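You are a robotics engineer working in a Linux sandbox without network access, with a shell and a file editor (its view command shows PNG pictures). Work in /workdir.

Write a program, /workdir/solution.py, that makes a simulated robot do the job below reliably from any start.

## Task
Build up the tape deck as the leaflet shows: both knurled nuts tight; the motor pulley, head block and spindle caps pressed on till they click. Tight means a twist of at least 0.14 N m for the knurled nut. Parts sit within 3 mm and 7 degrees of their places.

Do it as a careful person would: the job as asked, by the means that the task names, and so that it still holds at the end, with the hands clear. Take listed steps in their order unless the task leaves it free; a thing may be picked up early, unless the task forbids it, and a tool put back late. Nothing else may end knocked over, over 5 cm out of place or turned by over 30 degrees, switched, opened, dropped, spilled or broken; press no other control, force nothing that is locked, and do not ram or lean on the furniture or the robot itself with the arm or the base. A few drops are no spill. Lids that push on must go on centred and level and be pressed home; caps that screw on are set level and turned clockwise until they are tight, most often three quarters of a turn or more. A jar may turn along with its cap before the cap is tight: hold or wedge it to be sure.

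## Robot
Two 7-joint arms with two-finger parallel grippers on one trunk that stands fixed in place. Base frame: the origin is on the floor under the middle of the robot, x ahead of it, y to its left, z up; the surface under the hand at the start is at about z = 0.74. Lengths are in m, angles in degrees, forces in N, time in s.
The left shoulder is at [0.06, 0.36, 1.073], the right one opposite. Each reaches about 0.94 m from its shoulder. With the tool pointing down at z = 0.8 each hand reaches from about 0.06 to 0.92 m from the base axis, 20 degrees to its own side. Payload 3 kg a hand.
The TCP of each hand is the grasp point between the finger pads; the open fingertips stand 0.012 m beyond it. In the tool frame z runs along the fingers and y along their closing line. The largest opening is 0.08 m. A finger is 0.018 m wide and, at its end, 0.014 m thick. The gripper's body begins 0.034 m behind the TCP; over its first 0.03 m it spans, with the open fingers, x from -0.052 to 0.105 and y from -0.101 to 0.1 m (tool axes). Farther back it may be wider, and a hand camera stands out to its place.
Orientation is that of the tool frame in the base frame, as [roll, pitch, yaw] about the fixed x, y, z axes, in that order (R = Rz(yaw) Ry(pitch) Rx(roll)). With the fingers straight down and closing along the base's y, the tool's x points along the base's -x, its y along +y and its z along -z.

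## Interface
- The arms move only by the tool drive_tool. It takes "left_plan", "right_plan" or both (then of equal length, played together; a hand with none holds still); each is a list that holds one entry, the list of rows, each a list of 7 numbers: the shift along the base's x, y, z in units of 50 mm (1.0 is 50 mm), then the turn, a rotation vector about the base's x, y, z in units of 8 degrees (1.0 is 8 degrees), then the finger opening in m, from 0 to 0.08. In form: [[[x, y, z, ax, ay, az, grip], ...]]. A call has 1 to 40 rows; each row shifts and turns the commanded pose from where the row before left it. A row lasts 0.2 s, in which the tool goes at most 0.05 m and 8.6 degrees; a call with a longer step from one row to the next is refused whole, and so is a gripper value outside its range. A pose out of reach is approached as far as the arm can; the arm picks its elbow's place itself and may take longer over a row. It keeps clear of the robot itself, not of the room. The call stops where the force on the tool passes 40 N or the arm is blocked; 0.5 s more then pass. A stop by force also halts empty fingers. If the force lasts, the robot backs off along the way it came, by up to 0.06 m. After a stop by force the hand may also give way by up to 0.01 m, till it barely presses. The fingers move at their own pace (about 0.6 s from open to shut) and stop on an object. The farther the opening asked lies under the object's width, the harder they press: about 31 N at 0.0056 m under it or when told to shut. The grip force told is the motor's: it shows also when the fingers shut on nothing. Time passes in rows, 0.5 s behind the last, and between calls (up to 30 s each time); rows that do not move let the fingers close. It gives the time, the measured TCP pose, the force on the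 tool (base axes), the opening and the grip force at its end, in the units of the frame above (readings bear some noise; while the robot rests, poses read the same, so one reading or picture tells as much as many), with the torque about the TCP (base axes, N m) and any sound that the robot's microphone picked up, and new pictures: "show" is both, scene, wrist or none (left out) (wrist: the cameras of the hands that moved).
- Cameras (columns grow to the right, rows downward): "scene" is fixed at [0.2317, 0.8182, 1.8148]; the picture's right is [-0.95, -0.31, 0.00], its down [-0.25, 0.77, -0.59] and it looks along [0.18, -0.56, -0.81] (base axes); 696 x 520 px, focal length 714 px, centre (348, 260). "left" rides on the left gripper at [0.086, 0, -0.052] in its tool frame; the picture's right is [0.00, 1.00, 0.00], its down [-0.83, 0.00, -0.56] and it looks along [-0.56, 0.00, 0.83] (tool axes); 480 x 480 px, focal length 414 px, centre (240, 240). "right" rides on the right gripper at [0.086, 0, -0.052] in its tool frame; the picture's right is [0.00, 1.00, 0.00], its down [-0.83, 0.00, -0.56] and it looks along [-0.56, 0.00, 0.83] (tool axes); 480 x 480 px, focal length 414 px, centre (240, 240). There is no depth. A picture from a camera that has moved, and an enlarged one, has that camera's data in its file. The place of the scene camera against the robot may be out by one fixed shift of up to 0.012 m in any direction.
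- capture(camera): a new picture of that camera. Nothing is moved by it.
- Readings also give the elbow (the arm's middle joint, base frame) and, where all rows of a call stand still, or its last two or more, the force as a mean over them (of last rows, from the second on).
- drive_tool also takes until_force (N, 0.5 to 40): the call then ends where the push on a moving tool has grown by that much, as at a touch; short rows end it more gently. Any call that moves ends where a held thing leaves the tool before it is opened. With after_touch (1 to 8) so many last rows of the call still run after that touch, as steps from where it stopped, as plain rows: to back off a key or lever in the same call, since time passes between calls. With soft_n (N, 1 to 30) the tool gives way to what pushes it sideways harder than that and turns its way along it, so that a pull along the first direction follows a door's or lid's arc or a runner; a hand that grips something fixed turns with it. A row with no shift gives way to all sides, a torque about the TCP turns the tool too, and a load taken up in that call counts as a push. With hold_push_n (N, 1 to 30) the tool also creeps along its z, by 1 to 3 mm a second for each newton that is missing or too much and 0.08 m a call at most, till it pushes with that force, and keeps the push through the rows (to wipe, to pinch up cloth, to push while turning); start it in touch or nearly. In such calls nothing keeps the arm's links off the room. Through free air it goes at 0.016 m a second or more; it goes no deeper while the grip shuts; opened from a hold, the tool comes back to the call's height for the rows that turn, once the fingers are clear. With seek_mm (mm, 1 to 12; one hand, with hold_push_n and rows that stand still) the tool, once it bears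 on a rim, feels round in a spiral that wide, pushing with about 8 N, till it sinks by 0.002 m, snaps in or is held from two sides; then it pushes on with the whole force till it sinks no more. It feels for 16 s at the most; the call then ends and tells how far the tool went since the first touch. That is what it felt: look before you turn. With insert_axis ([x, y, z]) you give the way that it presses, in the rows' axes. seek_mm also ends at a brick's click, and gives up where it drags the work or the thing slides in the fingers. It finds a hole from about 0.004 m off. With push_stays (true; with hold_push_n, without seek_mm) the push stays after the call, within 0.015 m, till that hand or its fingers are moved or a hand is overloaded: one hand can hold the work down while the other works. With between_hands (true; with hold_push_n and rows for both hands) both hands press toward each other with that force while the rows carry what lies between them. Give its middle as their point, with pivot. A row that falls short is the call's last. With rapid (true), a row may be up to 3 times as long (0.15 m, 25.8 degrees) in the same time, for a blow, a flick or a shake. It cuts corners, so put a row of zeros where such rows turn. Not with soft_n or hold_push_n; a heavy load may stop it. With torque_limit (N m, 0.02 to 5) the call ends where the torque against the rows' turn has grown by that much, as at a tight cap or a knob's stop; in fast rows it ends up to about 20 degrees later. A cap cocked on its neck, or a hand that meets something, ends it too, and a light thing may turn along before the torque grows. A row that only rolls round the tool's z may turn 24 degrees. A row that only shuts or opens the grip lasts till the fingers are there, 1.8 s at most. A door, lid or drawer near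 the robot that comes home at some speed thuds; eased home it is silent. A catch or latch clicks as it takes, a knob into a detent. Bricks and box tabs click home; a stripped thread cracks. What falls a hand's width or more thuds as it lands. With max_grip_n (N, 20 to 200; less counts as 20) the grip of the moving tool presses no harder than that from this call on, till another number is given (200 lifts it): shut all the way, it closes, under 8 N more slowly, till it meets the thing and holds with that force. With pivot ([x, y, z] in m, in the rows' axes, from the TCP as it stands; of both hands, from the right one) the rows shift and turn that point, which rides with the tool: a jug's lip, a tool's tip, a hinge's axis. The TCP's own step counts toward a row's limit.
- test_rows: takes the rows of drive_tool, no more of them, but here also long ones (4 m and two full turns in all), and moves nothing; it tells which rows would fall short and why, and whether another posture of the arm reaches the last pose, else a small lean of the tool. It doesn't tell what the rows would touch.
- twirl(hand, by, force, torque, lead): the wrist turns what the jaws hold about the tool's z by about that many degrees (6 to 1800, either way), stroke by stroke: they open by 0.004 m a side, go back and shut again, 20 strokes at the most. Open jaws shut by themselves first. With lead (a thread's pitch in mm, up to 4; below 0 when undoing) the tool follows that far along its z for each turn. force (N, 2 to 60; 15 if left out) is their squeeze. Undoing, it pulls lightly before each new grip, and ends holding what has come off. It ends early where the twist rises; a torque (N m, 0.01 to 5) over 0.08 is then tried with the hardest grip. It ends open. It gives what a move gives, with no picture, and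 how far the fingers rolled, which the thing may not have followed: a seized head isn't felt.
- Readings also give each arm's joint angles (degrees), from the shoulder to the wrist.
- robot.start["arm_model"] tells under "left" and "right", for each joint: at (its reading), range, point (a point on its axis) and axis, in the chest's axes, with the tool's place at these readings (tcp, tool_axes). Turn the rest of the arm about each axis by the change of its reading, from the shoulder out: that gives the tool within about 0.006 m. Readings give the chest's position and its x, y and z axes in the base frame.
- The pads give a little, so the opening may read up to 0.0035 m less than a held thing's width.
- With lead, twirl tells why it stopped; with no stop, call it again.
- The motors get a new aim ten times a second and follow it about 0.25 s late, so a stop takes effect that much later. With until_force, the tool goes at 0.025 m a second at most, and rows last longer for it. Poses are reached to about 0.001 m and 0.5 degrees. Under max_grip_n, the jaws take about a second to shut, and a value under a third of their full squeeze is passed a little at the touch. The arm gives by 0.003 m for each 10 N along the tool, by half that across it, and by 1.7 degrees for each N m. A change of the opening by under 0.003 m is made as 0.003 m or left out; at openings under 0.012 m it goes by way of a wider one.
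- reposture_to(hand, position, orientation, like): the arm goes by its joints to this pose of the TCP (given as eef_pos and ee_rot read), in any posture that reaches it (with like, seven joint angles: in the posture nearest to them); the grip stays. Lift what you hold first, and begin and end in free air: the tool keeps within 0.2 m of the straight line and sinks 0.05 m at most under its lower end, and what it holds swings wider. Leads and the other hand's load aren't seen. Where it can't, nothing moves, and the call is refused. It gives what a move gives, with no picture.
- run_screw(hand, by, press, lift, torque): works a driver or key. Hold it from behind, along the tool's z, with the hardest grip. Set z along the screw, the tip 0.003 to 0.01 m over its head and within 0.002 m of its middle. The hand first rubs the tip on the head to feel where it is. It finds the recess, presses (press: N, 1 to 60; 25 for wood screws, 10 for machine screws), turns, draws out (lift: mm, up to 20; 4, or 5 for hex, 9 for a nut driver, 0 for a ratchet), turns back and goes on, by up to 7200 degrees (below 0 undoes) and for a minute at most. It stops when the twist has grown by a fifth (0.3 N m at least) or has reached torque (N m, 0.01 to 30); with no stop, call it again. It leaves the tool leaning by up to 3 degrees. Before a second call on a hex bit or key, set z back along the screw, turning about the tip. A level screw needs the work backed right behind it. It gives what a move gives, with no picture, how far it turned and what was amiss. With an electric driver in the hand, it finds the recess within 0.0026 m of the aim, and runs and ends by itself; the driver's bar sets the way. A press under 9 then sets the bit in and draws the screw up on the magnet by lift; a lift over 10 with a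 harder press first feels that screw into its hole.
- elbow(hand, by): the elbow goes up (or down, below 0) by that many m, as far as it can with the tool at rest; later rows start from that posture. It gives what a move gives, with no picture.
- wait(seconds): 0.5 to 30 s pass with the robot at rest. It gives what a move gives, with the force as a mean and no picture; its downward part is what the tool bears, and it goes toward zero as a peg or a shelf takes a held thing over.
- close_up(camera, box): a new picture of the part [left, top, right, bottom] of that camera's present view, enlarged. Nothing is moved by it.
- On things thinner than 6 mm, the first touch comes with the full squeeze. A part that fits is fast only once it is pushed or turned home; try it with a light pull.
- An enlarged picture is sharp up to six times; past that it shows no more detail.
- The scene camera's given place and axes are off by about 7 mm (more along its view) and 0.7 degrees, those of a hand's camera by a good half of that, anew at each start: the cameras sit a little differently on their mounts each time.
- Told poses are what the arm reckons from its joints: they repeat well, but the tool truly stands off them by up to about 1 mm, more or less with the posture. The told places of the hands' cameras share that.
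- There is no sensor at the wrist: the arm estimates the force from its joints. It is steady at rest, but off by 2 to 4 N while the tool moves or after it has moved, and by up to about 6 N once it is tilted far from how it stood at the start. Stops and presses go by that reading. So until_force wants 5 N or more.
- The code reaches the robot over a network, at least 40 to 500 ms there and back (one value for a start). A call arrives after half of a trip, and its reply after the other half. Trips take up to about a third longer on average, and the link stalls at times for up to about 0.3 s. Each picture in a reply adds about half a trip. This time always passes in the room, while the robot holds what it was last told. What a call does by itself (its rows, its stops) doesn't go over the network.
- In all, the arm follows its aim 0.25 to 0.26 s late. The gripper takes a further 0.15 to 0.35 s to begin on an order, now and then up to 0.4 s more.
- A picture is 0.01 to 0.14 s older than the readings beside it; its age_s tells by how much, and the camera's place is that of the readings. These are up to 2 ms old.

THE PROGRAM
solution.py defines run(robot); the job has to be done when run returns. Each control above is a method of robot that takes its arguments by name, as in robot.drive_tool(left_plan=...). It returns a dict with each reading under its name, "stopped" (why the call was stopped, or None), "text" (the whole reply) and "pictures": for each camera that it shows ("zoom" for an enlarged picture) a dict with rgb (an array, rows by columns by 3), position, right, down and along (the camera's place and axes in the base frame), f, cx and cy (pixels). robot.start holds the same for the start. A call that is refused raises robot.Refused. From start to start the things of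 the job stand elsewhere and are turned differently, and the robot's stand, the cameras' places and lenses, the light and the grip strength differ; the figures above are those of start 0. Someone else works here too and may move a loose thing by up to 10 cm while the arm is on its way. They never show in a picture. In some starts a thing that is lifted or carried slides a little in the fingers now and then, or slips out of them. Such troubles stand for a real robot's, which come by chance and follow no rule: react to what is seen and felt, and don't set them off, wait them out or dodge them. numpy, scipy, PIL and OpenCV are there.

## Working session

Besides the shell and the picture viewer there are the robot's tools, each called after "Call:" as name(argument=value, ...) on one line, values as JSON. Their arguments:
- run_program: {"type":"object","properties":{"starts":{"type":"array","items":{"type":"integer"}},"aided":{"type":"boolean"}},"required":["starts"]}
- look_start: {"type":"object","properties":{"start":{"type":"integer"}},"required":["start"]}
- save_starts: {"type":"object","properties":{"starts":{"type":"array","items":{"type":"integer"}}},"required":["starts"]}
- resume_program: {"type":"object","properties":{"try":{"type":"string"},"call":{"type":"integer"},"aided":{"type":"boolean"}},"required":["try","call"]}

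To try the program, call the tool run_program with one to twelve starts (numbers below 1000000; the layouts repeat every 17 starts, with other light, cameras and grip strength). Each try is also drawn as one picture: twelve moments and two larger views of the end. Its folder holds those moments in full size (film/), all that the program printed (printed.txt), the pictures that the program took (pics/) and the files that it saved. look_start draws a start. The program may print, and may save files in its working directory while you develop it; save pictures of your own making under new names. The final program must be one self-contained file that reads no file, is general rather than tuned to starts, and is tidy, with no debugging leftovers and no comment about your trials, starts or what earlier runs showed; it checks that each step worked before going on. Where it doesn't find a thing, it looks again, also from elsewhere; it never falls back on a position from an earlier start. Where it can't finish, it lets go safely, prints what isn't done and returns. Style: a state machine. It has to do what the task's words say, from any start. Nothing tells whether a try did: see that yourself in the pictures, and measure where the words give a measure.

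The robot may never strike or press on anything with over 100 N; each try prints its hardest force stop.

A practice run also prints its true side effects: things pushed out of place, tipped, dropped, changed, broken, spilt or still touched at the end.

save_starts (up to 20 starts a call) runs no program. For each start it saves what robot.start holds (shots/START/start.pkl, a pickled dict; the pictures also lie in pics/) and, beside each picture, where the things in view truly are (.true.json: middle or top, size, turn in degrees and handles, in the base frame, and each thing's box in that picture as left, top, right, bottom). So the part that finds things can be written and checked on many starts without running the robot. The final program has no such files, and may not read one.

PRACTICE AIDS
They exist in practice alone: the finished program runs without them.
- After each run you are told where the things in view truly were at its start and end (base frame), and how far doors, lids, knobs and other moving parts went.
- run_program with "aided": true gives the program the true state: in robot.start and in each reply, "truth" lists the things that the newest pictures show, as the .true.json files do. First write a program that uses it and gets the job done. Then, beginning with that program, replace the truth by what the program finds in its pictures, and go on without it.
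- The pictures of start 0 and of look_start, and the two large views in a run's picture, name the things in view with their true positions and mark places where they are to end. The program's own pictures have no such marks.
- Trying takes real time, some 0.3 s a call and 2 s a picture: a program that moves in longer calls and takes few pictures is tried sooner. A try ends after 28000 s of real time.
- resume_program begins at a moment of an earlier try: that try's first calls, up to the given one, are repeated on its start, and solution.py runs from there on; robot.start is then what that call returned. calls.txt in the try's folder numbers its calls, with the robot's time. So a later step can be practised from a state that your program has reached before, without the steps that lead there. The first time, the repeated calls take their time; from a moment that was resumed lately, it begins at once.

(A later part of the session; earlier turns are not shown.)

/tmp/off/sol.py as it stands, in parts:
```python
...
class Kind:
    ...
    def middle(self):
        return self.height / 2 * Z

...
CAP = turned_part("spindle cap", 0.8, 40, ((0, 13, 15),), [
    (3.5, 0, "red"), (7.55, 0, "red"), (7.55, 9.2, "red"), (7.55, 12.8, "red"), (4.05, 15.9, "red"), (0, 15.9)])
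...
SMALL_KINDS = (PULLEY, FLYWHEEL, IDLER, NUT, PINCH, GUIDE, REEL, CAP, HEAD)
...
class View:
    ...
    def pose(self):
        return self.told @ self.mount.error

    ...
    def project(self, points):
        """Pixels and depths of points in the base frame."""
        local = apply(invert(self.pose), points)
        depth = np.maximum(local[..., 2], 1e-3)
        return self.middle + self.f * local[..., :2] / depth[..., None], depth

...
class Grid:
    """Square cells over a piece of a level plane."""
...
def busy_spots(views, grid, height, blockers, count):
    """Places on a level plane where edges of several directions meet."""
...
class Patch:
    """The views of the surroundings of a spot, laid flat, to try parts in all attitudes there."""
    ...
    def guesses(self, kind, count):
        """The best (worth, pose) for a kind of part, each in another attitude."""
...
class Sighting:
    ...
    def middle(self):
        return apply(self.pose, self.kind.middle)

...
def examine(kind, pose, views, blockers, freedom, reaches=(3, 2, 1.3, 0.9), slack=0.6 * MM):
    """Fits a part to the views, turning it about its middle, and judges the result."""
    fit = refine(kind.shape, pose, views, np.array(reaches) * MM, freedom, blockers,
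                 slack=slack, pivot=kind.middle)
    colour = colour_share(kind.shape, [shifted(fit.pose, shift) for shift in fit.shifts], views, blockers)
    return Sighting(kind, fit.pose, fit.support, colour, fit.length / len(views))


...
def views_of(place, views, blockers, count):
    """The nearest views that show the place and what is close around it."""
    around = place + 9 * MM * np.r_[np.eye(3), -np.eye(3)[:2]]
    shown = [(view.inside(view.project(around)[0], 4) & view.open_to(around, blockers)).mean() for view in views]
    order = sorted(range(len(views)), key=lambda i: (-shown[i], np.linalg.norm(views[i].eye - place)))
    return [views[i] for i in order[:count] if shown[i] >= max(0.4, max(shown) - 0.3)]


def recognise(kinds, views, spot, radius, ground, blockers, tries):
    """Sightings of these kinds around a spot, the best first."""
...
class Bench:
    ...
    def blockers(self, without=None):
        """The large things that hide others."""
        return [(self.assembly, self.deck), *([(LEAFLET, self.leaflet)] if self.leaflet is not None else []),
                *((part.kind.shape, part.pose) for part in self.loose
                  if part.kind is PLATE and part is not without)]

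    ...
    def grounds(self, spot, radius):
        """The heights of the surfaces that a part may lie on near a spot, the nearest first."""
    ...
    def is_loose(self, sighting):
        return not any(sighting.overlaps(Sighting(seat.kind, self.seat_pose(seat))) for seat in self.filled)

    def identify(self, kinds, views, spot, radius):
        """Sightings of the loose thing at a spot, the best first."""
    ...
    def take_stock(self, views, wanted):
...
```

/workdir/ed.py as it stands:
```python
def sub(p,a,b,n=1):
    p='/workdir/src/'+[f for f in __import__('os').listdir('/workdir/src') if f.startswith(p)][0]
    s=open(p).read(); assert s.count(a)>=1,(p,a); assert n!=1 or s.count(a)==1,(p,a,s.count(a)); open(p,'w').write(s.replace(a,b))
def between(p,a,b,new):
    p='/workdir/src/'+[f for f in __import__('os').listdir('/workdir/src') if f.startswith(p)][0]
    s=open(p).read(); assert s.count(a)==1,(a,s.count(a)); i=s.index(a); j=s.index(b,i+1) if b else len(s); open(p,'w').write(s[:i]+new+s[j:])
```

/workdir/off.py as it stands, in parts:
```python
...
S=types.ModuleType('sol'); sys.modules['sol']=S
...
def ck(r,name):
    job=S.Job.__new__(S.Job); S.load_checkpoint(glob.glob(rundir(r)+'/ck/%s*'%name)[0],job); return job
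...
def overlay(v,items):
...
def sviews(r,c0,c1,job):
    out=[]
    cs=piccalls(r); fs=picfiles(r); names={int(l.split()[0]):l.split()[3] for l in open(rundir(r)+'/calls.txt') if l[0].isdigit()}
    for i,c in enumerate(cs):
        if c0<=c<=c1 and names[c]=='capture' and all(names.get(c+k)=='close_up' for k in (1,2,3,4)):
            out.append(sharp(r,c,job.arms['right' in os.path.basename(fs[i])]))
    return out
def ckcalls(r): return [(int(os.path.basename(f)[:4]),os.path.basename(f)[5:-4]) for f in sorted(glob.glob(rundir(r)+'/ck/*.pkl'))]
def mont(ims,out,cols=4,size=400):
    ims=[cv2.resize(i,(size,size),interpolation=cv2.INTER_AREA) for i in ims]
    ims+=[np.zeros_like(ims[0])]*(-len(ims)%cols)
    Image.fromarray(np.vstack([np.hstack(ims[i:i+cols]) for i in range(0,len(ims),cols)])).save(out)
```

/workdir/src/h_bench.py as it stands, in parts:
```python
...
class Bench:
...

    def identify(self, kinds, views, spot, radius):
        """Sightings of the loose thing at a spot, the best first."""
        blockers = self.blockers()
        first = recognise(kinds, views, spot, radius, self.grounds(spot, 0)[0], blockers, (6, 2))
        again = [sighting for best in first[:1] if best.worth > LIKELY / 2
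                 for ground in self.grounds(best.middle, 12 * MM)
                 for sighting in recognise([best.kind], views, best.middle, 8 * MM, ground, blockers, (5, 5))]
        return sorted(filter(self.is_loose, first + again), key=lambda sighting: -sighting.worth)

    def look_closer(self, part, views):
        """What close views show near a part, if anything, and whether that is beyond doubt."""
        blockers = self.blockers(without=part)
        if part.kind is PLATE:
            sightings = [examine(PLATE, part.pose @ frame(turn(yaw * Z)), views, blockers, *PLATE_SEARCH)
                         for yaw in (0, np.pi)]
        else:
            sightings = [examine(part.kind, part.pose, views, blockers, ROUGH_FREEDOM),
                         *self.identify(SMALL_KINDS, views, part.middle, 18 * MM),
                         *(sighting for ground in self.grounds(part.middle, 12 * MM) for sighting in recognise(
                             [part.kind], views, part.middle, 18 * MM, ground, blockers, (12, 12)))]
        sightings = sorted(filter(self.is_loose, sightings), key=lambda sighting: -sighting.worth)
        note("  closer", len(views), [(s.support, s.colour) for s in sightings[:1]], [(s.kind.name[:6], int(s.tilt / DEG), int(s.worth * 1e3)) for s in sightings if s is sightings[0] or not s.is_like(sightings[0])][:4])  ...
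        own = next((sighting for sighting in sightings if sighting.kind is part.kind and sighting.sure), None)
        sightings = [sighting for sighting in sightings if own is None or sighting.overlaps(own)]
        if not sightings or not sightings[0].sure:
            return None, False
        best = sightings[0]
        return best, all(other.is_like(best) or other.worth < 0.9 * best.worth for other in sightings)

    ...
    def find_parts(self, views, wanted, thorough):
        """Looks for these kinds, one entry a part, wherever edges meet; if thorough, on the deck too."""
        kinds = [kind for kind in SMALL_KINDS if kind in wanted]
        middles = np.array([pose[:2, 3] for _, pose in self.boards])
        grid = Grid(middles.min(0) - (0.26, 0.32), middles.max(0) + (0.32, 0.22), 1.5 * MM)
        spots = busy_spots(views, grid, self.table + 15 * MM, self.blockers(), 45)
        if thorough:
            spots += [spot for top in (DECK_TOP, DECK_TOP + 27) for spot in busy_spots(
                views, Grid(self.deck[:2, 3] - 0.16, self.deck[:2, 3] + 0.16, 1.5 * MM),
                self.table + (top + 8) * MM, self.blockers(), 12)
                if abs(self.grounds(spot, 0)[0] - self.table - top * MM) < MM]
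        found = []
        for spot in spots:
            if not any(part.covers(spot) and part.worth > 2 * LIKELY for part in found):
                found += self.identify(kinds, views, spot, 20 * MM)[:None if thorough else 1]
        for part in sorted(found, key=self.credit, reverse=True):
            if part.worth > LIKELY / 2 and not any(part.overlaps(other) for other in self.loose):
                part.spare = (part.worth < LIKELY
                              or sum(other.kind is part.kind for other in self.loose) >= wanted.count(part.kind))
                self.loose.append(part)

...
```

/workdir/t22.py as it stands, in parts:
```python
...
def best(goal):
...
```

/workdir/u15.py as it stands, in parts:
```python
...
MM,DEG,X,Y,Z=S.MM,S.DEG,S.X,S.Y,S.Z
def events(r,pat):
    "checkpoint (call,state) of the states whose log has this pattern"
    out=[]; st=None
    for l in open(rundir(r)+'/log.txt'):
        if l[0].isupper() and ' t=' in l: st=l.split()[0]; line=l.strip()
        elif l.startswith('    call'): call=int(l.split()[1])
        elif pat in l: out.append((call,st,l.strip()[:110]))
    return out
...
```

```bash
cd /workdir && cat src/d_fit.py && cat t24.py
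```

```text
# ---------------------------------------------------------------- fitting shapes to pictures

EDGE_CONTRAST = 0.035
BLACK_LEVEL = 24
MOUNT_FREEDOM = np.r_[3 * MM, 3 * MM, 6 * MM, np.full(3, 0.5 * DEG)]


@dataclass(eq=False)
class Mount:
    """How a hand's camera truly sits, against where it is told to sit."""
    error: np.ndarray = field(default_factory=frame)


class View:
    """One picture, with the pose of its camera and of the fingers in front of it."""

    def __init__(self, picture, mount, opening):
        self.rgb = np.ascontiguousarray(picture["rgb"])
        self.f, self.middle = picture["f"], np.array([picture["cx"], picture["cy"]]) - 0.5
        u, _, vt = np.linalg.svd(np.c_[picture["right"], picture["down"], picture["along"]])
        self.told = frame(u @ vt, picture["position"])
        self.mount, self.opening = mount, opening
        self._levels = {}

    @property
    def pose(self):
        return self.told @ self.mount.error

    @property
    def tool(self):
        return self.told @ invert(CAMERA)

    @property
    def eye(self):
        return self.pose[:3, 3]

    def taken_from(self, tool):
        """The same picture, had the tool stood there."""
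        view = copy(self)
        view.told = tool @ CAMERA
        return view

    def project(self, points):
        """Pixels and depths of points in the base frame."""
        local = apply(invert(self.pose), points)
        depth = np.maximum(local[..., 2], 1e-3)
        return self.middle + self.f * local[..., :2] / depth[..., None], depth

    def inside(self, pixels, border=0.0):
        size = np.array(self.rgb.shape[1::-1]) - 1
        return ((pixels >= border) & (pixels <= size - border)).all(-1)

    def finger_blockers(self):
        return [(FINGER_SHADE, pose) for pose in finger_poses(self.tool, self.opening)]

    def open_to(self, points, blockers=()):
        """Which points are hidden neither by the fingers nor by the blockers, (shape, pose)."""
        shown = np.ones(len(points), bool)
        for shape, pose in [*blockers, *self.finger_blockers()]:
            local = invert(pose)
            shown &= ~shape.hides(apply(local, points), apply(local, self.eye))
        return shown

    def mask(self, blockers, height):
        """255 for the pixels that the fingers and the blockers leave free above that height."""
        mask = np.full(self.rgb.shape[:2], 255, np.uint8)
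        for shape, pose in [*blockers, *self.finger_blockers()]:
            for corners in (apply(pose, hull) for hull in shape.hulls):
                if corners[:, 2].max() > height:
                    pixels = self.project(corners)[0].clip(-2e4, 2e4)
                    cv2.fillConvexPoly(mask, cv2.convexHull(pixels.astype(np.int32)), 0)
        return mask

    def level(self, blur):
        """The picture, blurred by about so many pixels."""
        key = int(round(2 * np.log2(max(blur, 0.7))))
        if key not in self._levels:
            self._levels[key] = cv2.GaussianBlur(self.rgb, (0, 0), 2 ** (key / 2))
        return self._levels[key]


def sample(image, pixels):
    return cv2.remap(image, pixels.astype(np.float32), None, cv2.INTER_LINEAR,
                     borderMode=cv2.BORDER_REPLICATE).astype(np.float32)


@dataclass
class Trace:
    """A shape's outline in one view."""
    points: np.ndarray      # in the base frame
    pixels: np.ndarray
    normals: np.ndarray     # across the outline, in the picture
    across: np.ndarray      # the same direction in the base frame
    lengths: np.ndarray     # of outline that each point stands for, in m
    scale: np.ndarray       # m per pixel


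def trace(shape, pose, view, blockers=()):
    points, tangents, lengths = shape.outline(apply(invert(pose), view.eye))
    points, tangents = apply(pose, points), tangents @ pose[:3, :3].T
    pixels, depth = view.project(points)
    across = np.cross(tangents, unit(points - view.eye))
    foreshortening = np.linalg.norm(across, axis=1)
    keep = view.inside(pixels, 2) & (foreshortening > 0.15) & (depth > 0.02)
    keep[keep] = view.open_to(points[keep], blockers)
    across = unit(across[keep])
    flat = across @ view.pose[:3, :2]
    size = np.linalg.norm(flat, axis=1)
    return Trace(points[keep], pixels[keep], flat / size[:, None], across,
                 (lengths * foreshortening)[keep], depth[keep] * size / view.f)


def edges_near(view, line, reach):
    """The three clearest picture edges across each point of a trace: offsets in m, strengths."""
    scale = float(np.median(line.scale))
    step = max(0.6, reach / scale / 9)
    count = max(4, int(np.ceil(reach / scale / step))) + 2
    steps = np.arange(-count, count + 1) * step
    image = view.level(0.8 * step)
    pixels = line.pixels[:, None] + steps[:, None] * line.normals[:, None]
    along = line.normals[:, None, ::-1] * (1, -1) * max(1.3 * step, min(4.0, 0.25 * MM / scale))
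    before, middle, after = (sample(image, pixels + k * along) for k in (-1, 0, 1))
    profile = (before + middle + after) / 3
    rise, brightness = profile[:, 2:] - profile[:, :-2], profile[:, 2:-2] + BLACK_LEVEL
    slope = np.linalg.norm(rise, axis=2)
    left, centre, right = slope[:, :-2], slope[:, 1:-1], slope[:, 2:]
    contrast = np.linalg.norm(rise[:, 1:-1] / brightness, axis=2)
    sideways = np.linalg.norm((after - before)[:, 2:-2] / brightness, axis=2) * step / np.linalg.norm(along[0])
    strength = contrast ** 2 / (contrast ** 2 + EDGE_CONTRAST ** 2 + 4 * sideways ** 2)
    strength *= (centre > left) & (centre >= right) & view.inside(pixels[:, 2:-2])
    offsets = steps[2:-2] + step * 0.5 * (right - left) / np.maximum(2 * centre - left - right, 1e-6)
    best = np.argsort(-strength * (1 + contrast), axis=1)[:, :3]
    strength = np.take_along_axis(strength, best, 1)
    offsets = np.take_along_axis(offsets, best, 1) * (strength > 0)
    return offsets * line.scale[:, None], strength


@dataclass
class Fit:
    pose: np.ndarray
    support: float          # share of the outline that lies on picture edges
    length: float           # of the outline in view, in m
    shifts: np.ndarray      # by which each view would have the thing elsewhere

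    @property
    def evidence(self):
        return (self.support - 0.4) * self.length


def refine(shape, pose, views, reaches, freedom, blockers=(), slack=0.5 * MM, pivot=(0, 0, 0), mounts=()):
    """Draws a pose onto the picture edges, searching ever less far (reaches, in m).

    freedom is how far the pose may be off along and about each base axis, turning about
    the pivot; slack is how far the views may disagree with each other. The given camera mounts
    are corrected as well.
    """
    to_shape = frame(None, -np.array(pivot))
    pose = start = pose @ invert(to_shape)
    count = len(views)
    shifts = np.zeros((count, 3))
    first_mount = 6 + 3 * count
    stiffness = np.diag(np.r_[np.asarray(freedom, float), np.full(3 * count, slack),
                              np.tile(MOUNT_FREEDOM, len(mounts))] ** -2.0)
    support = length = 0.0
    for reach in reaches:
        rows = []
        for i, view in enumerate(views):
            line = trace(shape, shifted(pose, shifts[i]) @ to_shape, view, blockers)
            if len(line.points) < 4:
                continue
            slopes = np.zeros((len(line.points), len(stiffness)))
            slopes[:, :3] = slopes[:, 6 + 3 * i:9 + 3 * i] = line.across
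            slopes[:, 3:6] = np.cross(line.points - pose[:3, 3] - shifts[i], line.across)
            sight = line.points.mean(0) - view.eye
            size_doubt = sight * (0.15 * line.scale[0] + 0.03 * MM) / np.linalg.norm(line.points.std(0))
            stiffness[6 + 3 * i:9 + 3 * i, 6 + 3 * i:9 + 3 * i] = np.linalg.inv(
                slack ** 2 * np.eye(3) + np.outer(size_doubt, size_doubt))
            if view.mount in mounts:
                column = first_mount + 6 * mounts.index(view.mount)
                slopes[:, column:column + 6] = -np.c_[
                    line.across @ view.told[:3, :3],
                    np.cross(line.points - view.eye, line.across) @ view.told[:3, :3]]
            rows.append((slopes, *edges_near(view, line, reach), line.lengths,
                         np.hypot(0.45 * line.scale, 0.1 * MM)))
        if not rows:
            return Fit(pose @ to_shape, 0.0, 0.0, shifts)
        slopes, offsets, strength, lengths, noise = (np.concatenate(part) for part in zip(*rows))
        so_far = np.concatenate([twist_between(start, pose), shifts.ravel(),
                                 *(twist_between(frame(), mount.error) for mount in mounts)])
        step = np.zeros(len(so_far))
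        for width in reach * np.geomspace(0.6, 0.15, 6):
            blur = np.maximum(noise, width)[:, None]
            match = strength * np.exp(-0.5 * ((offsets - (slopes @ step)[:, None]) / blur) ** 2)
            match /= match.sum(1, keepdims=True) + 0.15
            weights = match.sum(1) * lengths / (4 * MM) / blur[:, 0] ** 2
            aims = (match * offsets).sum(1) / np.maximum(match.sum(1), 1e-9)
            step = np.linalg.solve(slopes.T @ (weights[:, None] * slopes) + stiffness,
                                   slopes.T @ (weights * aims) - stiffness @ so_far)
        pose, shifts = nudged(pose, step[:6]), shifts + step[6:first_mount].reshape(-1, 3)
        for mount, twist in zip(mounts, step[first_mount:].reshape(-1, 6)):
            mount.error = nudged(mount.error, twist)
        misses = (offsets - (slopes @ step)[:, None]) / (2 * noise[:, None])
        length = float(lengths.sum())
        support = float((strength * np.exp(-0.5 * misses ** 2)).max(1) @ lengths) / length
    return Fit(pose @ to_shape, support, length, shifts)


from dev import *
labels=pickle.load(open('data/labels.pkl','rb'))
def att_err(k,A,B):
    if not k.round: return np.linalg.norm(turn_vector(A[:3,:3].T@B[:3,:3]))/DEG
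    a=angle_between(A[:3,2],B[:3,2])/DEG
    return min(a,180-a) if k.reversible else a
for L in map(int,sys.argv[1:]):
    V,truth,M=load_survey(f'data/L{L}.pkl'); B=Bench(); t0=time.time()
    B.find_deck([v for v in V if v.tag=='survey']); B.deck[2,3]=0.7407; B.calibrate(V,list(M.values())); t1=time.time()
    B.take_stock(V,[s.kind for s in SEATS]); txt=[]; used=[]
    for o in labels[L]:
        k=KIND[o['name']]; c=np.array(o['truth']['centre']) if k is not PLATE else o['pose'][:3,3]; s=min(B.loose,key=lambda s:np.linalg.norm(s.middle-c)); d=np.linalg.norm(s.middle-c)
        used.append(s); e=att_err(k,s.pose,o['pose'])
        txt.append('%s:%d'%(k.name[:3],s.worth*1e3)+'S'*int(s.spare)+('' if s.kind is k and d<0.005 and e<15 else '(!%s d%d a%d)'%(s.kind.name[:3],d*1e3,e)))
    print(L,' '.join(txt),'|',' '.join('%s:%d'%(s.kind.name[:3],s.worth*1e3)+'S'*int(s.spare) for s in B.loose if s not in used),'t %.0f %.0f'%(t1-t0,time.time()-t1),flush=True)
    pickle.dump(dict(deck=B.deck,leaflet=B.leaflet,boards=[p for _,p in B.boards],loose=[(s.kind.name,s.pose,s.spare) for s in B.loose]),open(f'data/bench{L}.pkl','wb'))
```

```bash
cd /workdir && cat > /tmp/b.py <<'EOF'
import sys; sys.path.insert(0,'/workdir')
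from u15 import *
np.set_printoptions(precision=3,suppress=True)
ims=[]
for r,truth in (('030_start114',[(0.591,-0.237,.748),(0.601,-0.303,.748)]),('030_start111',[(0.793,-0.146,.748),(0.65,0.182,0.784)])):
    cs=ckcalls(r)
    for (call,st,l),p in zip(events(r,'no spindle cap is in sight'),truth):
        p=np.array(p)
        c0=[c for c,n in cs if n=='SURVEY' and c<call][-1]
        job=ck(r,'%04d_CHOOSE'%call); b=job.bench
        views=sviews(r,c0,call,job); bl=b.blockers()
        middles=np.array([pose[:2,3] for _,pose in b.boards]); grid=S.Grid(middles.min(0)-(0.26,0.32),middles.max(0)+(0.32,0.22),1.5*MM)
        spots=S.busy_spots(views,grid,b.table+15*MM,bl,45)
        print(r,call)
        for top in (36,63):
            sp=S.busy_spots(views,S.Grid(b.deck[:2,3]-0.16,b.deck[:2,3]+0.16,1.5*MM),b.table+(top+8)*MM,bl,100)
            d=np.linalg.norm(np.array(sp)-p[:2],axis=1); print('   deck spots',top,len(sp),'near',[(i,int(d[i]*1e3)) for i in np.flatnonzero(d<0.025)])
        d=np.linalg.norm(np.array(spots)-p[:2],axis=1)
        spot=spots[d.argmin()] if d.min()<0.025 else p[:2]
        vs=S.views_of(np.r_[spot,b.grounds(spot,0)[0]+8*MM],views,bl,3)
        print('  views',len(vs),'ground',b.grounds(spot,0))
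        qs=b.identify([S.CAP],views,spot,20*MM)
        for q in qs[:3]:
            print('   ',q.middle,int(q.tilt/DEG),'sup %.2f col %.2f len %.3f worth %.3f'%(q.support,q.colour,q.length,q.worth))
        for v in (vs+[None]*3)[:3]:
            if v is None: ims.append(np.zeros((100,100,3),np.uint8)); continue
            im=overlay(v,[(S.CAP.shape,qs[0].pose)]) if qs else v.rgb
            c=v.project(p)[0].astype(int); pad=np.pad(im,((40,40),(40,40),(0,0))); ims.append(pad[c[1]:c[1]+80,c[0]:c[0]+80])
mont([cv2.resize(i,(320,320),interpolation=cv2.INTER_CUBIC) for i in ims],'/tmp/m.png',6,220)
EOF
time python /tmp/b.py
```

```text
030_start114 1332
   deck spots 36 31 near []
   deck spots 63 45 near []
  views 3 ground [0.7407998698678516]
    [ 0.591 -0.237  0.747] 80 sup 0.40 col 0.83 len 0.104 worth 0.028
    [ 0.59  -0.237  0.749] 4 sup 0.38 col 0.86 len 0.121 worth 0.027
030_start114 1706
   deck spots 36 33 near []
   deck spots 63 44 near []
  views 3 ground [0.740642786102049]
    [ 0.601 -0.303  0.75 ] 83 sup 0.40 col 0.75 len 0.103 worth 0.020
    [ 0.599 -0.303  0.753] 86 sup 0.38 col 0.75 len 0.100 worth 0.015
030_start111 1821
   deck spots 36 27 near []
   deck spots 63 34 near []
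  views 2 ground [0.74062003567601]
    [ 0.797 -0.144  0.746] 107 sup 0.52 col 1.00 len 0.116 worth 0.086
    [ 0.797 -0.144  0.746] 107 sup 0.52 col 1.00 len 0.116 worth 0.084
    [ 0.797 -0.143  0.745] 17 sup 0.45 col 0.91 len 0.120 worth 0.053
030_start111 1904
   deck spots 36 29 near [(1, 3)]
   deck spots 63 37 near []
  views 3 ground [0.7766896219399823]
    [0.65  0.183 0.784] 87 sup 0.66 col 0.98 len 0.098 worth 0.119
    [0.65  0.183 0.784] 87 sup 0.66 col 0.98 len 0.098 worth 0.118
    [0.651 0.185 0.784] 93 sup 0.54 col 0.95 len 0.105 worth 0.083
real	0m11.480s
user	0m11.032s
sys	0m0.610s
```

View /tmp/m.png

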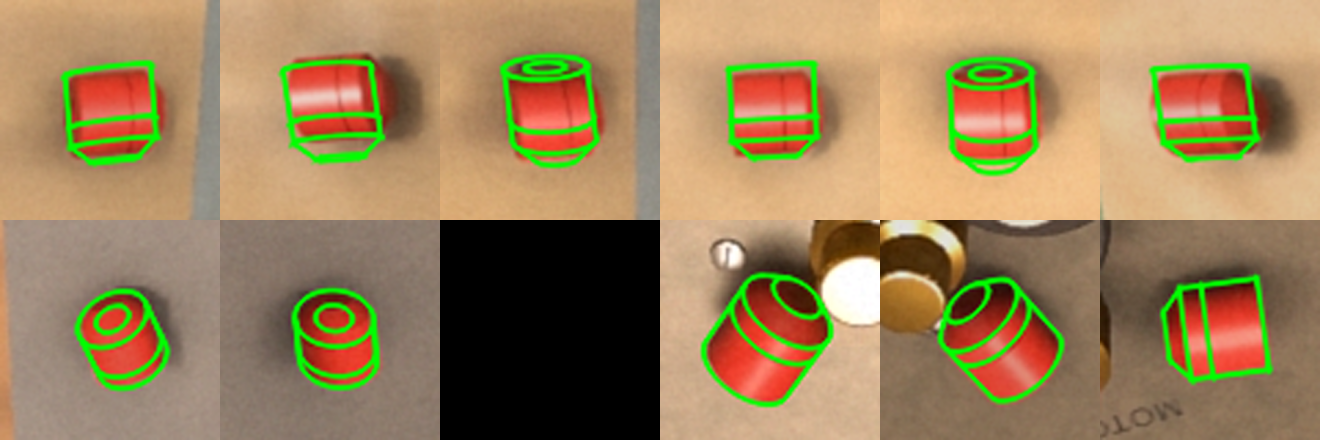

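```bash
cd /workdir && cat > /tmp/b.py <<'EOF'
import sys; sys.path.insert(0,'/workdir')
from u15 import *
np.set_printoptions(precision=3,suppress=True)
r='030_start111'
cs=ckcalls(r)
for (call,st,l) in events(r,'no spindle cap is in sight'):
        c0=[c for c,n in cs if n=='SURVEY' and c<call][-1]
        job=ck(r,'%04d_CHOOSE'%call); b=job.bench
        views=sviews(r,c0,call,job)
        b.take_stock(views,[S.CAP])
        print(c0,call,len(views),[(q.kind.name,q.middle,int(q.worth*1e3),q.spare) for q in b.loose][:5])
EOF
time python /tmp/b.py; grep -v "^    " runs/030_start111*/log.txt | grep -n -B12 -A6 "no spindle cap" | cut -c1-220 | tail -70
```

```text
1687 1821 11 [('spindle cap', array([ 0.797, -0.144,  0.746]), 84, False)]
1822 1904 11 []
1905 1991 11 []
1992 2078 11 []
2079 2163 11 []
816-  deck 0.6373 0.6309 [-0.957 -0.363  0.171  4.354]
817-  check 0.8438 0.9851 [ 0.159 -0.232  1.112] 0.7877
818-CHOOSE t=2913 spindle cap left [ 13  24  -4 114   3  41  17]
819:TROUBLE no spindle cap is in sight
820-RECOVER t=2913 spindle cap left [ 13  24  -4 114   3  41  17]
821-SURVEY t=2916 spindle cap left [ 13  25  -4 113   3  41  17]
822-  straighten [ -1. -35. -28. 138. -16.  75. -20.] [-41. -31.   6. 139.   3.  72. -37.] sweep [ 4.283  2.847 11.462] True
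823-  straightened 2.1 [-39. -31.   4. 138.   2.  72. -37.] [-0.087 -0.766  0.883 -3.491  0.006 -3.491]
824-  straighten [-24.  -8.  26. 123.   4.  98.   0.] [ -0.  -7.   3. 123.   2.  98.   3.] sweep [0.373 1.316 1.229] True
825-  straightened 1.8 [ -1.  -7.   4. 123.   2.  98.   2.] [-1.216 -0.885 -0.147  5.788 -0.005 -5.649]
826-  straighten [ 22.  22.  26.  98. -11.  62.   7.] [41. 21.  4. 98. -2. 62.  1.] sweep [0.783 0.242 4.236] True
827-  straightened 1.6 [40. 21.  5. 98. -2. 62.  1.] [ 0.252  0.9    0.515  2.488  2.448 -1.247]
828-calibrated 0.6877 [0.609 0.181 0.741] ()
829-  stock ()
830-  TRUTH spindle cap ((spindle cap ([0.65, 0.182, 0.783][77.0, 87] [0.662, 0.264, 0.828][-60.0, 0])))
831-CHOOSE t=2982 spindle cap right [ 27  36  12  74  -7  70 -69]
832:TROUBLE no spindle cap is in sight
833-RECOVER t=2982 spindle cap right [ 27  36  12  74  -7  70 -69]
834-SURVEY t=2997 spindle cap right [ 27  36  12  74  -7  70 -69]
835-  straighten [-13. -33. -18. 139. -10.  73. -25.] [-39. -31.   4. 139.   2.  72. -36.] sweep [1.486 1.516 4.535] True
836-  straightened 1.6 [-37. -31.   2. 139.   1.  72. -35.] [ 0.378  0.728 -0.328  0.    -1.745  0.   ]
837-  straighten [-39. -17.  17. 134.  24.  91.  31.] [-17. -16.  -3. 134.  20.  89.  35.] sweep [0.523 0.77  2.215] True
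838-  straightened 1.6 [-17. -16.  -3. 134.  20.  89.  35.] [-0.497 -0.229 -0.317  0.786 -2.127 -0.771]
839-  straighten [-11. -33. -20. 138. -11.  73. -24.] [-41. -31.   6. 139.   3.  72. -37.] sweep [2.578 1.334 6.494] True
840-  straightened 1.7 [-40. -31.   4. 138.   2.  72. -36.] [ 0.336 -0.057  0.595 -1.744 -1.747  1.744]
841-  straighten [-15. -19.  34. 134. -13.  87. -41.] [ 16. -15.   5. 133. -19.  89. -34.] sweep [1.422 1.098 5.165] True
842-  straightened 1.8 [ 16. -16.   5. 134. -19.  89. -34.] [-0.931  0.765 -0.328 -1.405 -5.883 -3.082]
843-  straighten [ 20.  38.  24.  73. -15.  72. -66.] [ 34.  36.   4.  74.  -2.  70. -72.] sweep [1.659 1.224 5.544] True
844-  straightened 1.5 [ 33.  36.   4.  73.  -2.  71. -72.] [ 0.546 -0.12   0.102 -1.288  8.806  2.447]
845-calibrated 0.6871 [0.609 0.181 0.741] ()
846-  stock ()
847-  TRUTH spindle cap ((spindle cap ([0.65, 0.182, 0.783][77.0, 87] [0.662, 0.264, 0.828][-60.0, 0])))
848-CHOOSE t=3072 spindle cap right [ 33  36   4  73  -2  71 -72]
849:TROUBLE no spindle cap is in sight
850-RECOVER t=3072 spindle cap right [ 33  36   4  73  -2  71 -72]
851-SURVEY t=3088 spindle cap right [ 33  36   4  73  -2  71 -72]
852-  straighten [ -7. -34. -23. 138. -13.  74. -23.] [-39. -31.   4. 139.   2.  72. -36.] sweep [2.57  1.382 7.106] True
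853-  straightened 1.8 [-37. -31.   2. 139.   1.  72. -36.] [ 0.002  0.479  0.093 -3.494  1.739  3.494]
854-  straighten [ -3.  23.  41.  88. -22.  91. -20.] [ 22.  18.  10.  88. -11.  89. -26.] sweep [1.064 2.332 7.942] True
855-  straightened 1.9 [ 22.  19.  10.  88. -11.  89. -26.] [ 0.082 -0.832  0.194  2.192  3.188 -1.232]
856-  straighten [ -3. -34. -26. 138. -15.  74. -21.] [-41. -31.   6. 139.   3.  72. -37.] sweep [ 3.986  2.411 10.034] True
857-  straightened 2 [-39. -31.   4. 138.   2.  72. -37.] [ 0.693 -0.1    0.64  -3.504 -5.227 -5.245]
858-  straighten [-36. -20.  20. 137.  28.  90.  34.] [-14. -19.   0. 137.  24.  87.  39.] sweep [0.443 0.147 2.254] True
859-  straightened 1.5 [-14. -19.   0. 137.  24.  87.  40.] [-0.108  0.042  0.393 -3.748 -0.484 -2.517]
860-  straighten [ 35.  38.  26.  74. -16.  72.  82.] [50. 36.  4. 74. -2. 70. 74.] sweep [1.623 1.458 7.18 ] True
861-  straightened 1.6 [50. 36.  4. 75. -2. 70. 75.] [-0.782 -1.486 -1.18   0.213  5.515 -5.311]
862-calibrated 0.6887 [0.609 0.18  0.741] ()
863-  stock ()
864-  TRUTH spindle cap ((spindle cap ([0.65, 0.182, 0.783][77.0, 87] [0.662, 0.264, 0.828][-60.0, 0])))
865-CHOOSE t=3163 spindle cap right [ 23  37  18  74 -11  70 -68]
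866:TROUBLE no spindle cap is in sight
867-RECOVER t=3163 spindle cap right [ 23  37  18  74 -11  70 -68]
868-SURVEY t=3178 spindle cap right [ 23  36  18  74 -11  70 -67]
869-  straighten [-28.  15.  29.  95.  -7.  89.   3.] [-8. 13.  7. 95. -2. 89. -1.] sweep [0.827 0.482 2.551] True
870-  straightened 1.5 [-9. 13.  7. 95. -2. 88. -1.] [-0.882  1.034  0.251 -1.677 -6.98  -1.241]
871-  straighten [-15. -32. -16. 138.  -9.  73. -26.] [-41. -31.   6. 139.   3.  72. -37.] sweep [2.118 1.143 4.683] True
872-  straightened 1.6 [-39. -31.   4. 139.   2.  72. -36.] [-0.434  0.966 -0.663  3.482  5.242  3.482]
873-  straighten [ 17.  24.  32.  98. -14.  62.   8.] [41. 21.  4. 98. -2. 62.  1.] sweep [1.595 0.919 7.319] True
874-  straightened 1.7 [41. 21.  4. 98. -2. 61.  1.] [ 0.751  0.946 -0.059 -0.041 -4.936 -0.928]
875-calibrated 0.6885 [0.609 0.181 0.741] ()
876-  stock ()
877-  TRUTH spindle cap ((spindle cap ([0.65, 0.182, 0.783][77.0, 87] [0.662, 0.264, 0.828][-60.0, 0])))
878-CHOOSE t=3249 spindle cap right [ 28  36  11  73  -7  70 -70]
879:TROUBLE no spindle cap is in sight
880-RECOVER t=3249 spindle cap right [ 28  36  11  73  -7  70 -70]
881-SURVEY t=3264 spindle cap right [ 28  36  11  73  -7  70 -69]
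882-  straighten [-12. -33. -19. 138. -10.  73. -25.] [-39. -31.   4. 139.   2.  72. -36.] sweep [1.736 1.058 4.882] True
883-  straightened 1.7 [-37. -31.   2. 139.   1.  72. -36.] [-0.41  -0.187  0.073 -3.491 -3.491 -0.006]
884-  straighten [-39. -17.  17. 134.  24.  91.  31.] [-17. -16.  -3. 134.  20.  89.  35.] sweep [1.439 0.669 1.766] True
885-  straightened 1.6 [-17. -16.  -3. 134.  20.  89.  35.] [-0.044 -0.297  0.237  0.725  1.252 -2.721]
real	0m52.962s
user	1m0.932s
sys	0m1.034s
```

```bash
cd /workdir && cat > /tmp/b.py <<'EOF'
import sys; sys.path.insert(0,'/workdir')
from u15 import *
np.set_printoptions(precision=4,suppress=True)
r='030_start111'
cs=ckcalls(r); p=np.array([0.65,0.182])
for (call,st,l) in events(r,'no spindle cap is in sight')[1:]:
        c0=[c for c,n in cs if n=='SURVEY' and c<call][-1]
        job=ck(r,'%04d_CHOOSE'%call); b=job.bench
        views=sviews(r,c0,call,job); bl=b.blockers()
        sp=S.busy_spots(views,S.Grid(b.deck[:2,3]-0.16,b.deck[:2,3]+0.16,1.5*MM),b.table+(36+8)*MM,bl,12)
        d=np.linalg.norm(np.array(sp)-p[:2],axis=1); s=sp[d.argmin()]
        print(call,d.argmin(),d.min(),s,b.grounds(s,0),b.table)
        print([(q.middle,int(q.worth*1e3)) for q in b.identify([S.CAP],views,s,20*MM)[:3]])
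        print([(q.middle,int(q.worth*1e3),b.is_loose(q)) for q in S.recognise([S.CAP],views,s,20*MM,b.grounds(s,0)[0],bl,(6,2))])
EOF
time python /tmp/b.py
```

```text
1904 1 0.003795359131260349 [0.6497 0.1782] [0.7766896219399823] 0.7406896219399822
[(array([0.6491, 0.1835, 0.7871]), 18), (array([0.6498, 0.1854, 0.7829]), 6)]
[(array([0.6491, 0.1835, 0.7871]), 18, True), (array([0.6498, 0.1854, 0.7829]), 6, True)]
1991 1 0.0057770113219204255 [0.6482 0.1765] [0.7767276785524441] 0.740727678552444
[(array([0.6503, 0.183 , 0.7877]), 13), (array([0.6496, 0.185 , 0.7833]), 0)]
[(array([0.6503, 0.183 , 0.7877]), 13, True), (array([0.6496, 0.185 , 0.7833]), 0, True)]
2078 1 0.004014352721224535 [0.6501 0.178 ] [0.776663671121766] 0.740663671121766
[(array([0.6499, 0.1847, 0.7862]), 6), (array([0.6496, 0.1847, 0.7843]), 1)]
[(array([0.6499, 0.1847, 0.7862]), 6, True), (array([0.6496, 0.1847, 0.7843]), 1, True)]
2163 1 0.0038827569167756725 [0.6498 0.1781] [0.7766237161732608] 0.7406237161732607
[(array([0.6506, 0.1831, 0.7875]), 4), (array([0.6499, 0.1851, 0.7838]), -1)]
[(array([0.6506, 0.1831, 0.7875]), 4, True), (array([0.6499, 0.1851, 0.7838]), -1, True)]
real	0m7.579s
user	0m7.131s
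sys	0m0.558s
```

```bash
cd /workdir && cat ed.py && cat > /tmp/b.py <<'EOF'
import sys; sys.path.insert(0,'/workdir')
from u15 import *
np.set_printoptions(precision=4,suppress=True)
for r,truth in (('030_start114',[(0.591,-0.237,.748),(0.601,-0.303,.748),(0.601,-0.303,.748)]),('030_start111',[(0.793,-0.146,.748)]+[(0.65,0.182,0.784)]*4)):
  cs=ckcalls(r)
  for (call,st,l),p in zip(events(r,'no spindle cap is in sight'),truth):
        p=np.array(p)
        c0=[c for c,n in cs if n=='SURVEY' and c<call][-1]
        job=ck(r,'%04d_CHOOSE'%call); b=job.bench
        views=sviews(r,c0,call,job); bl=b.blockers()
        s=p[:2]+(0,-0.004)
        first=S.recognise([S.CAP],views,s,20*MM,b.grounds(s,0)[0],bl,(6,2))
        print(r,call,[int(q.worth*1e3) for q in first],end=' ')
        vs=S.views_of(np.r_[first[0].middle[:2],b.grounds(s,0)[0]+8*MM],views,bl,3)
        patch=S.Patch(vs,first[0].middle,8*MM,b.grounds(s,0)[0],bl)
        print([(int(sc*1e3),int(S.examine(S.CAP,pose,vs,bl,S.ROUGH_FREEDOM).worth*1e3)) for sc,pose in patch.guesses(S.CAP,16)])
EOF
time python /tmp/b.py
```

```text
def sub(p,a,b,n=1):
    p='/workdir/src/'+[f for f in __import__('os').listdir('/workdir/src') if f.startswith(p)][0]
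    s=open(p).read(); assert s.count(a)>=1,(p,a); assert n!=1 or s.count(a)==1,(p,a,s.count(a)); open(p,'w').write(s.replace(a,b))
def between(p,a,b,new):
    p='/workdir/src/'+[f for f in __import__('os').listdir('/workdir/src') if f.startswith(p)][0]
    s=open(p).read(); assert s.count(a)==1,(a,s.count(a)); i=s.index(a); j=s.index(b,i+1) if b else len(s); open(p,'w').write(s[:i]+new+s[j:])
030_start114 1332 [29, 27] [(121, 29), (107, 28), (101, 52), (101, 19), (100, 12), (97, 16), (96, 21), (96, 10), (96, 7), (93, 27), (93, 24), (92, 41), (91, 13), (90, 111), (89, -5), (89, 19)]
030_start114 1706 [21, 16] [(123, 16), (109, 41), (103, 25), (101, 16), (96, 18), (96, 11), (95, 27), (94, 39), (92, -5), (89, -9), (89, 22), (88, 106), (88, 17), (87, 15), (82, 20), (82, 3)]
030_start114 1793 [20, 17] [(124, 20), (114, 16), (109, 31), (109, 38), (106, 24), (106, 24), (106, 20), (101, 17), (98, -3), (97, 19), (95, 40), (94, 112), (93, 25), (91, 25), (89, 6), (89, -9)]
030_start111 1821 [86, 50] [(137, 85), (121, 24), (116, 25), (112, 51), (112, 85), (111, 38), (111, 57), (111, 142), (110, 79), (110, 67), (110, 83), (109, 6), (107, 58), (106, 8), (105, 9), (104, 13)]
030_start111 1904 [9, -1] [(104, 118), (103, 83), (101, 10), (95, 9), (95, 118), (95, 83), (94, 14), (92, 2), (91, 13), (89, 5), (89, 17), (89, 36), (88, 4), (88, 8), (88, -1), (87, 13)]
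030_start111 1991 [16, 4] [(106, -4), (102, 121), (100, 44), (95, 0), (92, 121), (92, -10), (91, 82), (91, 8), (91, 0), (91, 2), (89, 13), (88, 28), (88, 7), (88, 8), (87, 3), (87, 24)]
030_start111 2078 [17, 2] [(106, 125), (106, 84), (102, -1), (102, 24), (96, -3), (95, 23), (95, 10), (95, 15), (93, 84), (93, 3), (92, 125), (92, -17), (91, 6), (90, 6), (90, 23), (89, 0)]
030_start111 2163 [12, 4] [(105, 123), (104, 84), (103, -1), (99, 3), (96, 20), (95, 9), (95, 2), (94, 15), (93, 124), (92, 84), (92, 18), (91, 15), (91, -5), (91, 0), (90, 3), (90, 17)]
real	0m18.690s
user	0m17.789s
sys	0m0.810s
```

```bash
cd /workdir && python - <<'EOF'
from ed import *
between('h_','    def identify(self','    def look_closer','''    def identify(self, kinds, views, spot, radius, attitudes_tried):
        """Sightings of the loose thing at a spot, the best first: which kind it is, then how it lies."""
        blockers = self.blockers()
        first = recognise(kinds, views, spot, radius, self.grounds(spot, 0)[0], blockers, (6, 2))
        again = [sighting for best in first[:1] if best.worth > 0 for ground in self.grounds(best.middle, 12 * MM)
                 for sighting in recognise(
                     [best.kind], views, best.middle, 8 * MM, ground, blockers, (attitudes_tried,) * 2)]
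        return sorted(filter(self.is_loose, first + again), key=lambda sighting: -sighting.worth)

''')
sub('h_','*self.identify(SMALL_KINDS, views, part.middle, 18 * MM),','*self.identify(SMALL_KINDS, views, part.middle, 18 * MM, 5),')
sub('h_','ground, blockers, (12, 12)))]','ground, blockers, (16, 16)))]')
sub('h_','''                found += self.identify(kinds, views, spot, 20 * MM)[:None if thorough else 1]''','''                found += (self.identify(kinds, views, spot, 20 * MM, 16) if thorough
                          else self.identify(kinds, views, spot, 20 * MM, 5)[:1])''')
EOF
cat > /tmp/b.py <<'EOF'
import sys,time; sys.path.insert(0,'/workdir')
from u15 import *
np.set_printoptions(precision=3,suppress=True)
for r in ('030_start114','030_start111'):
  cs=ckcalls(r)
  for (call,st,l) in events(r,'no spindle cap is in sight'):
        c0=[c for c,n in cs if n=='SURVEY' and c<call][-1]
        job=ck(r,'%04d_CHOOSE'%call); b=job.bench
        views=sviews(r,c0,call,job); t=time.time()
        b.take_stock(views,[S.CAP])
        print(r,call,'%.0f s'%(time.time()-t),[(q.kind.name,q.middle,int(q.worth*1e3),q.spare) for q in b.loose][:5],flush=True)
EOF
time python /tmp/b.py
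```

```text
030_start114 1332 13 s [('spindle cap', array([ 0.59 , -0.236,  0.746]), 111, False), ('spindle cap', array([ 0.639, -0.24 ,  0.748]), 59, True)]
030_start114 1706 13 s [('spindle cap', array([ 0.518, -0.128,  0.758]), 164, False), ('spindle cap', array([ 0.601, -0.303,  0.748]), 107, True)]
030_start114 1793 12 s [('spindle cap', array([ 0.601, -0.303,  0.748]), 112, False)]
030_start111 1821 11 s [('spindle cap', array([0.65 , 0.183, 0.784]), 123, False), ('spindle cap', array([ 0.794, -0.145,  0.746]), 142, True)]
030_start111 1904 10 s [('spindle cap', array([0.65 , 0.183, 0.784]), 118, False)]
030_start111 1991 11 s [('spindle cap', array([0.65 , 0.183, 0.784]), 122, False)]
030_start111 2078 10 s [('spindle cap', array([0.65 , 0.183, 0.784]), 126, False)]
030_start111 2163 10 s [('spindle cap', array([0.65 , 0.182, 0.784]), 124, False)]
real	1m39.044s
user	1m54.386s
sys	0m1.504s
```

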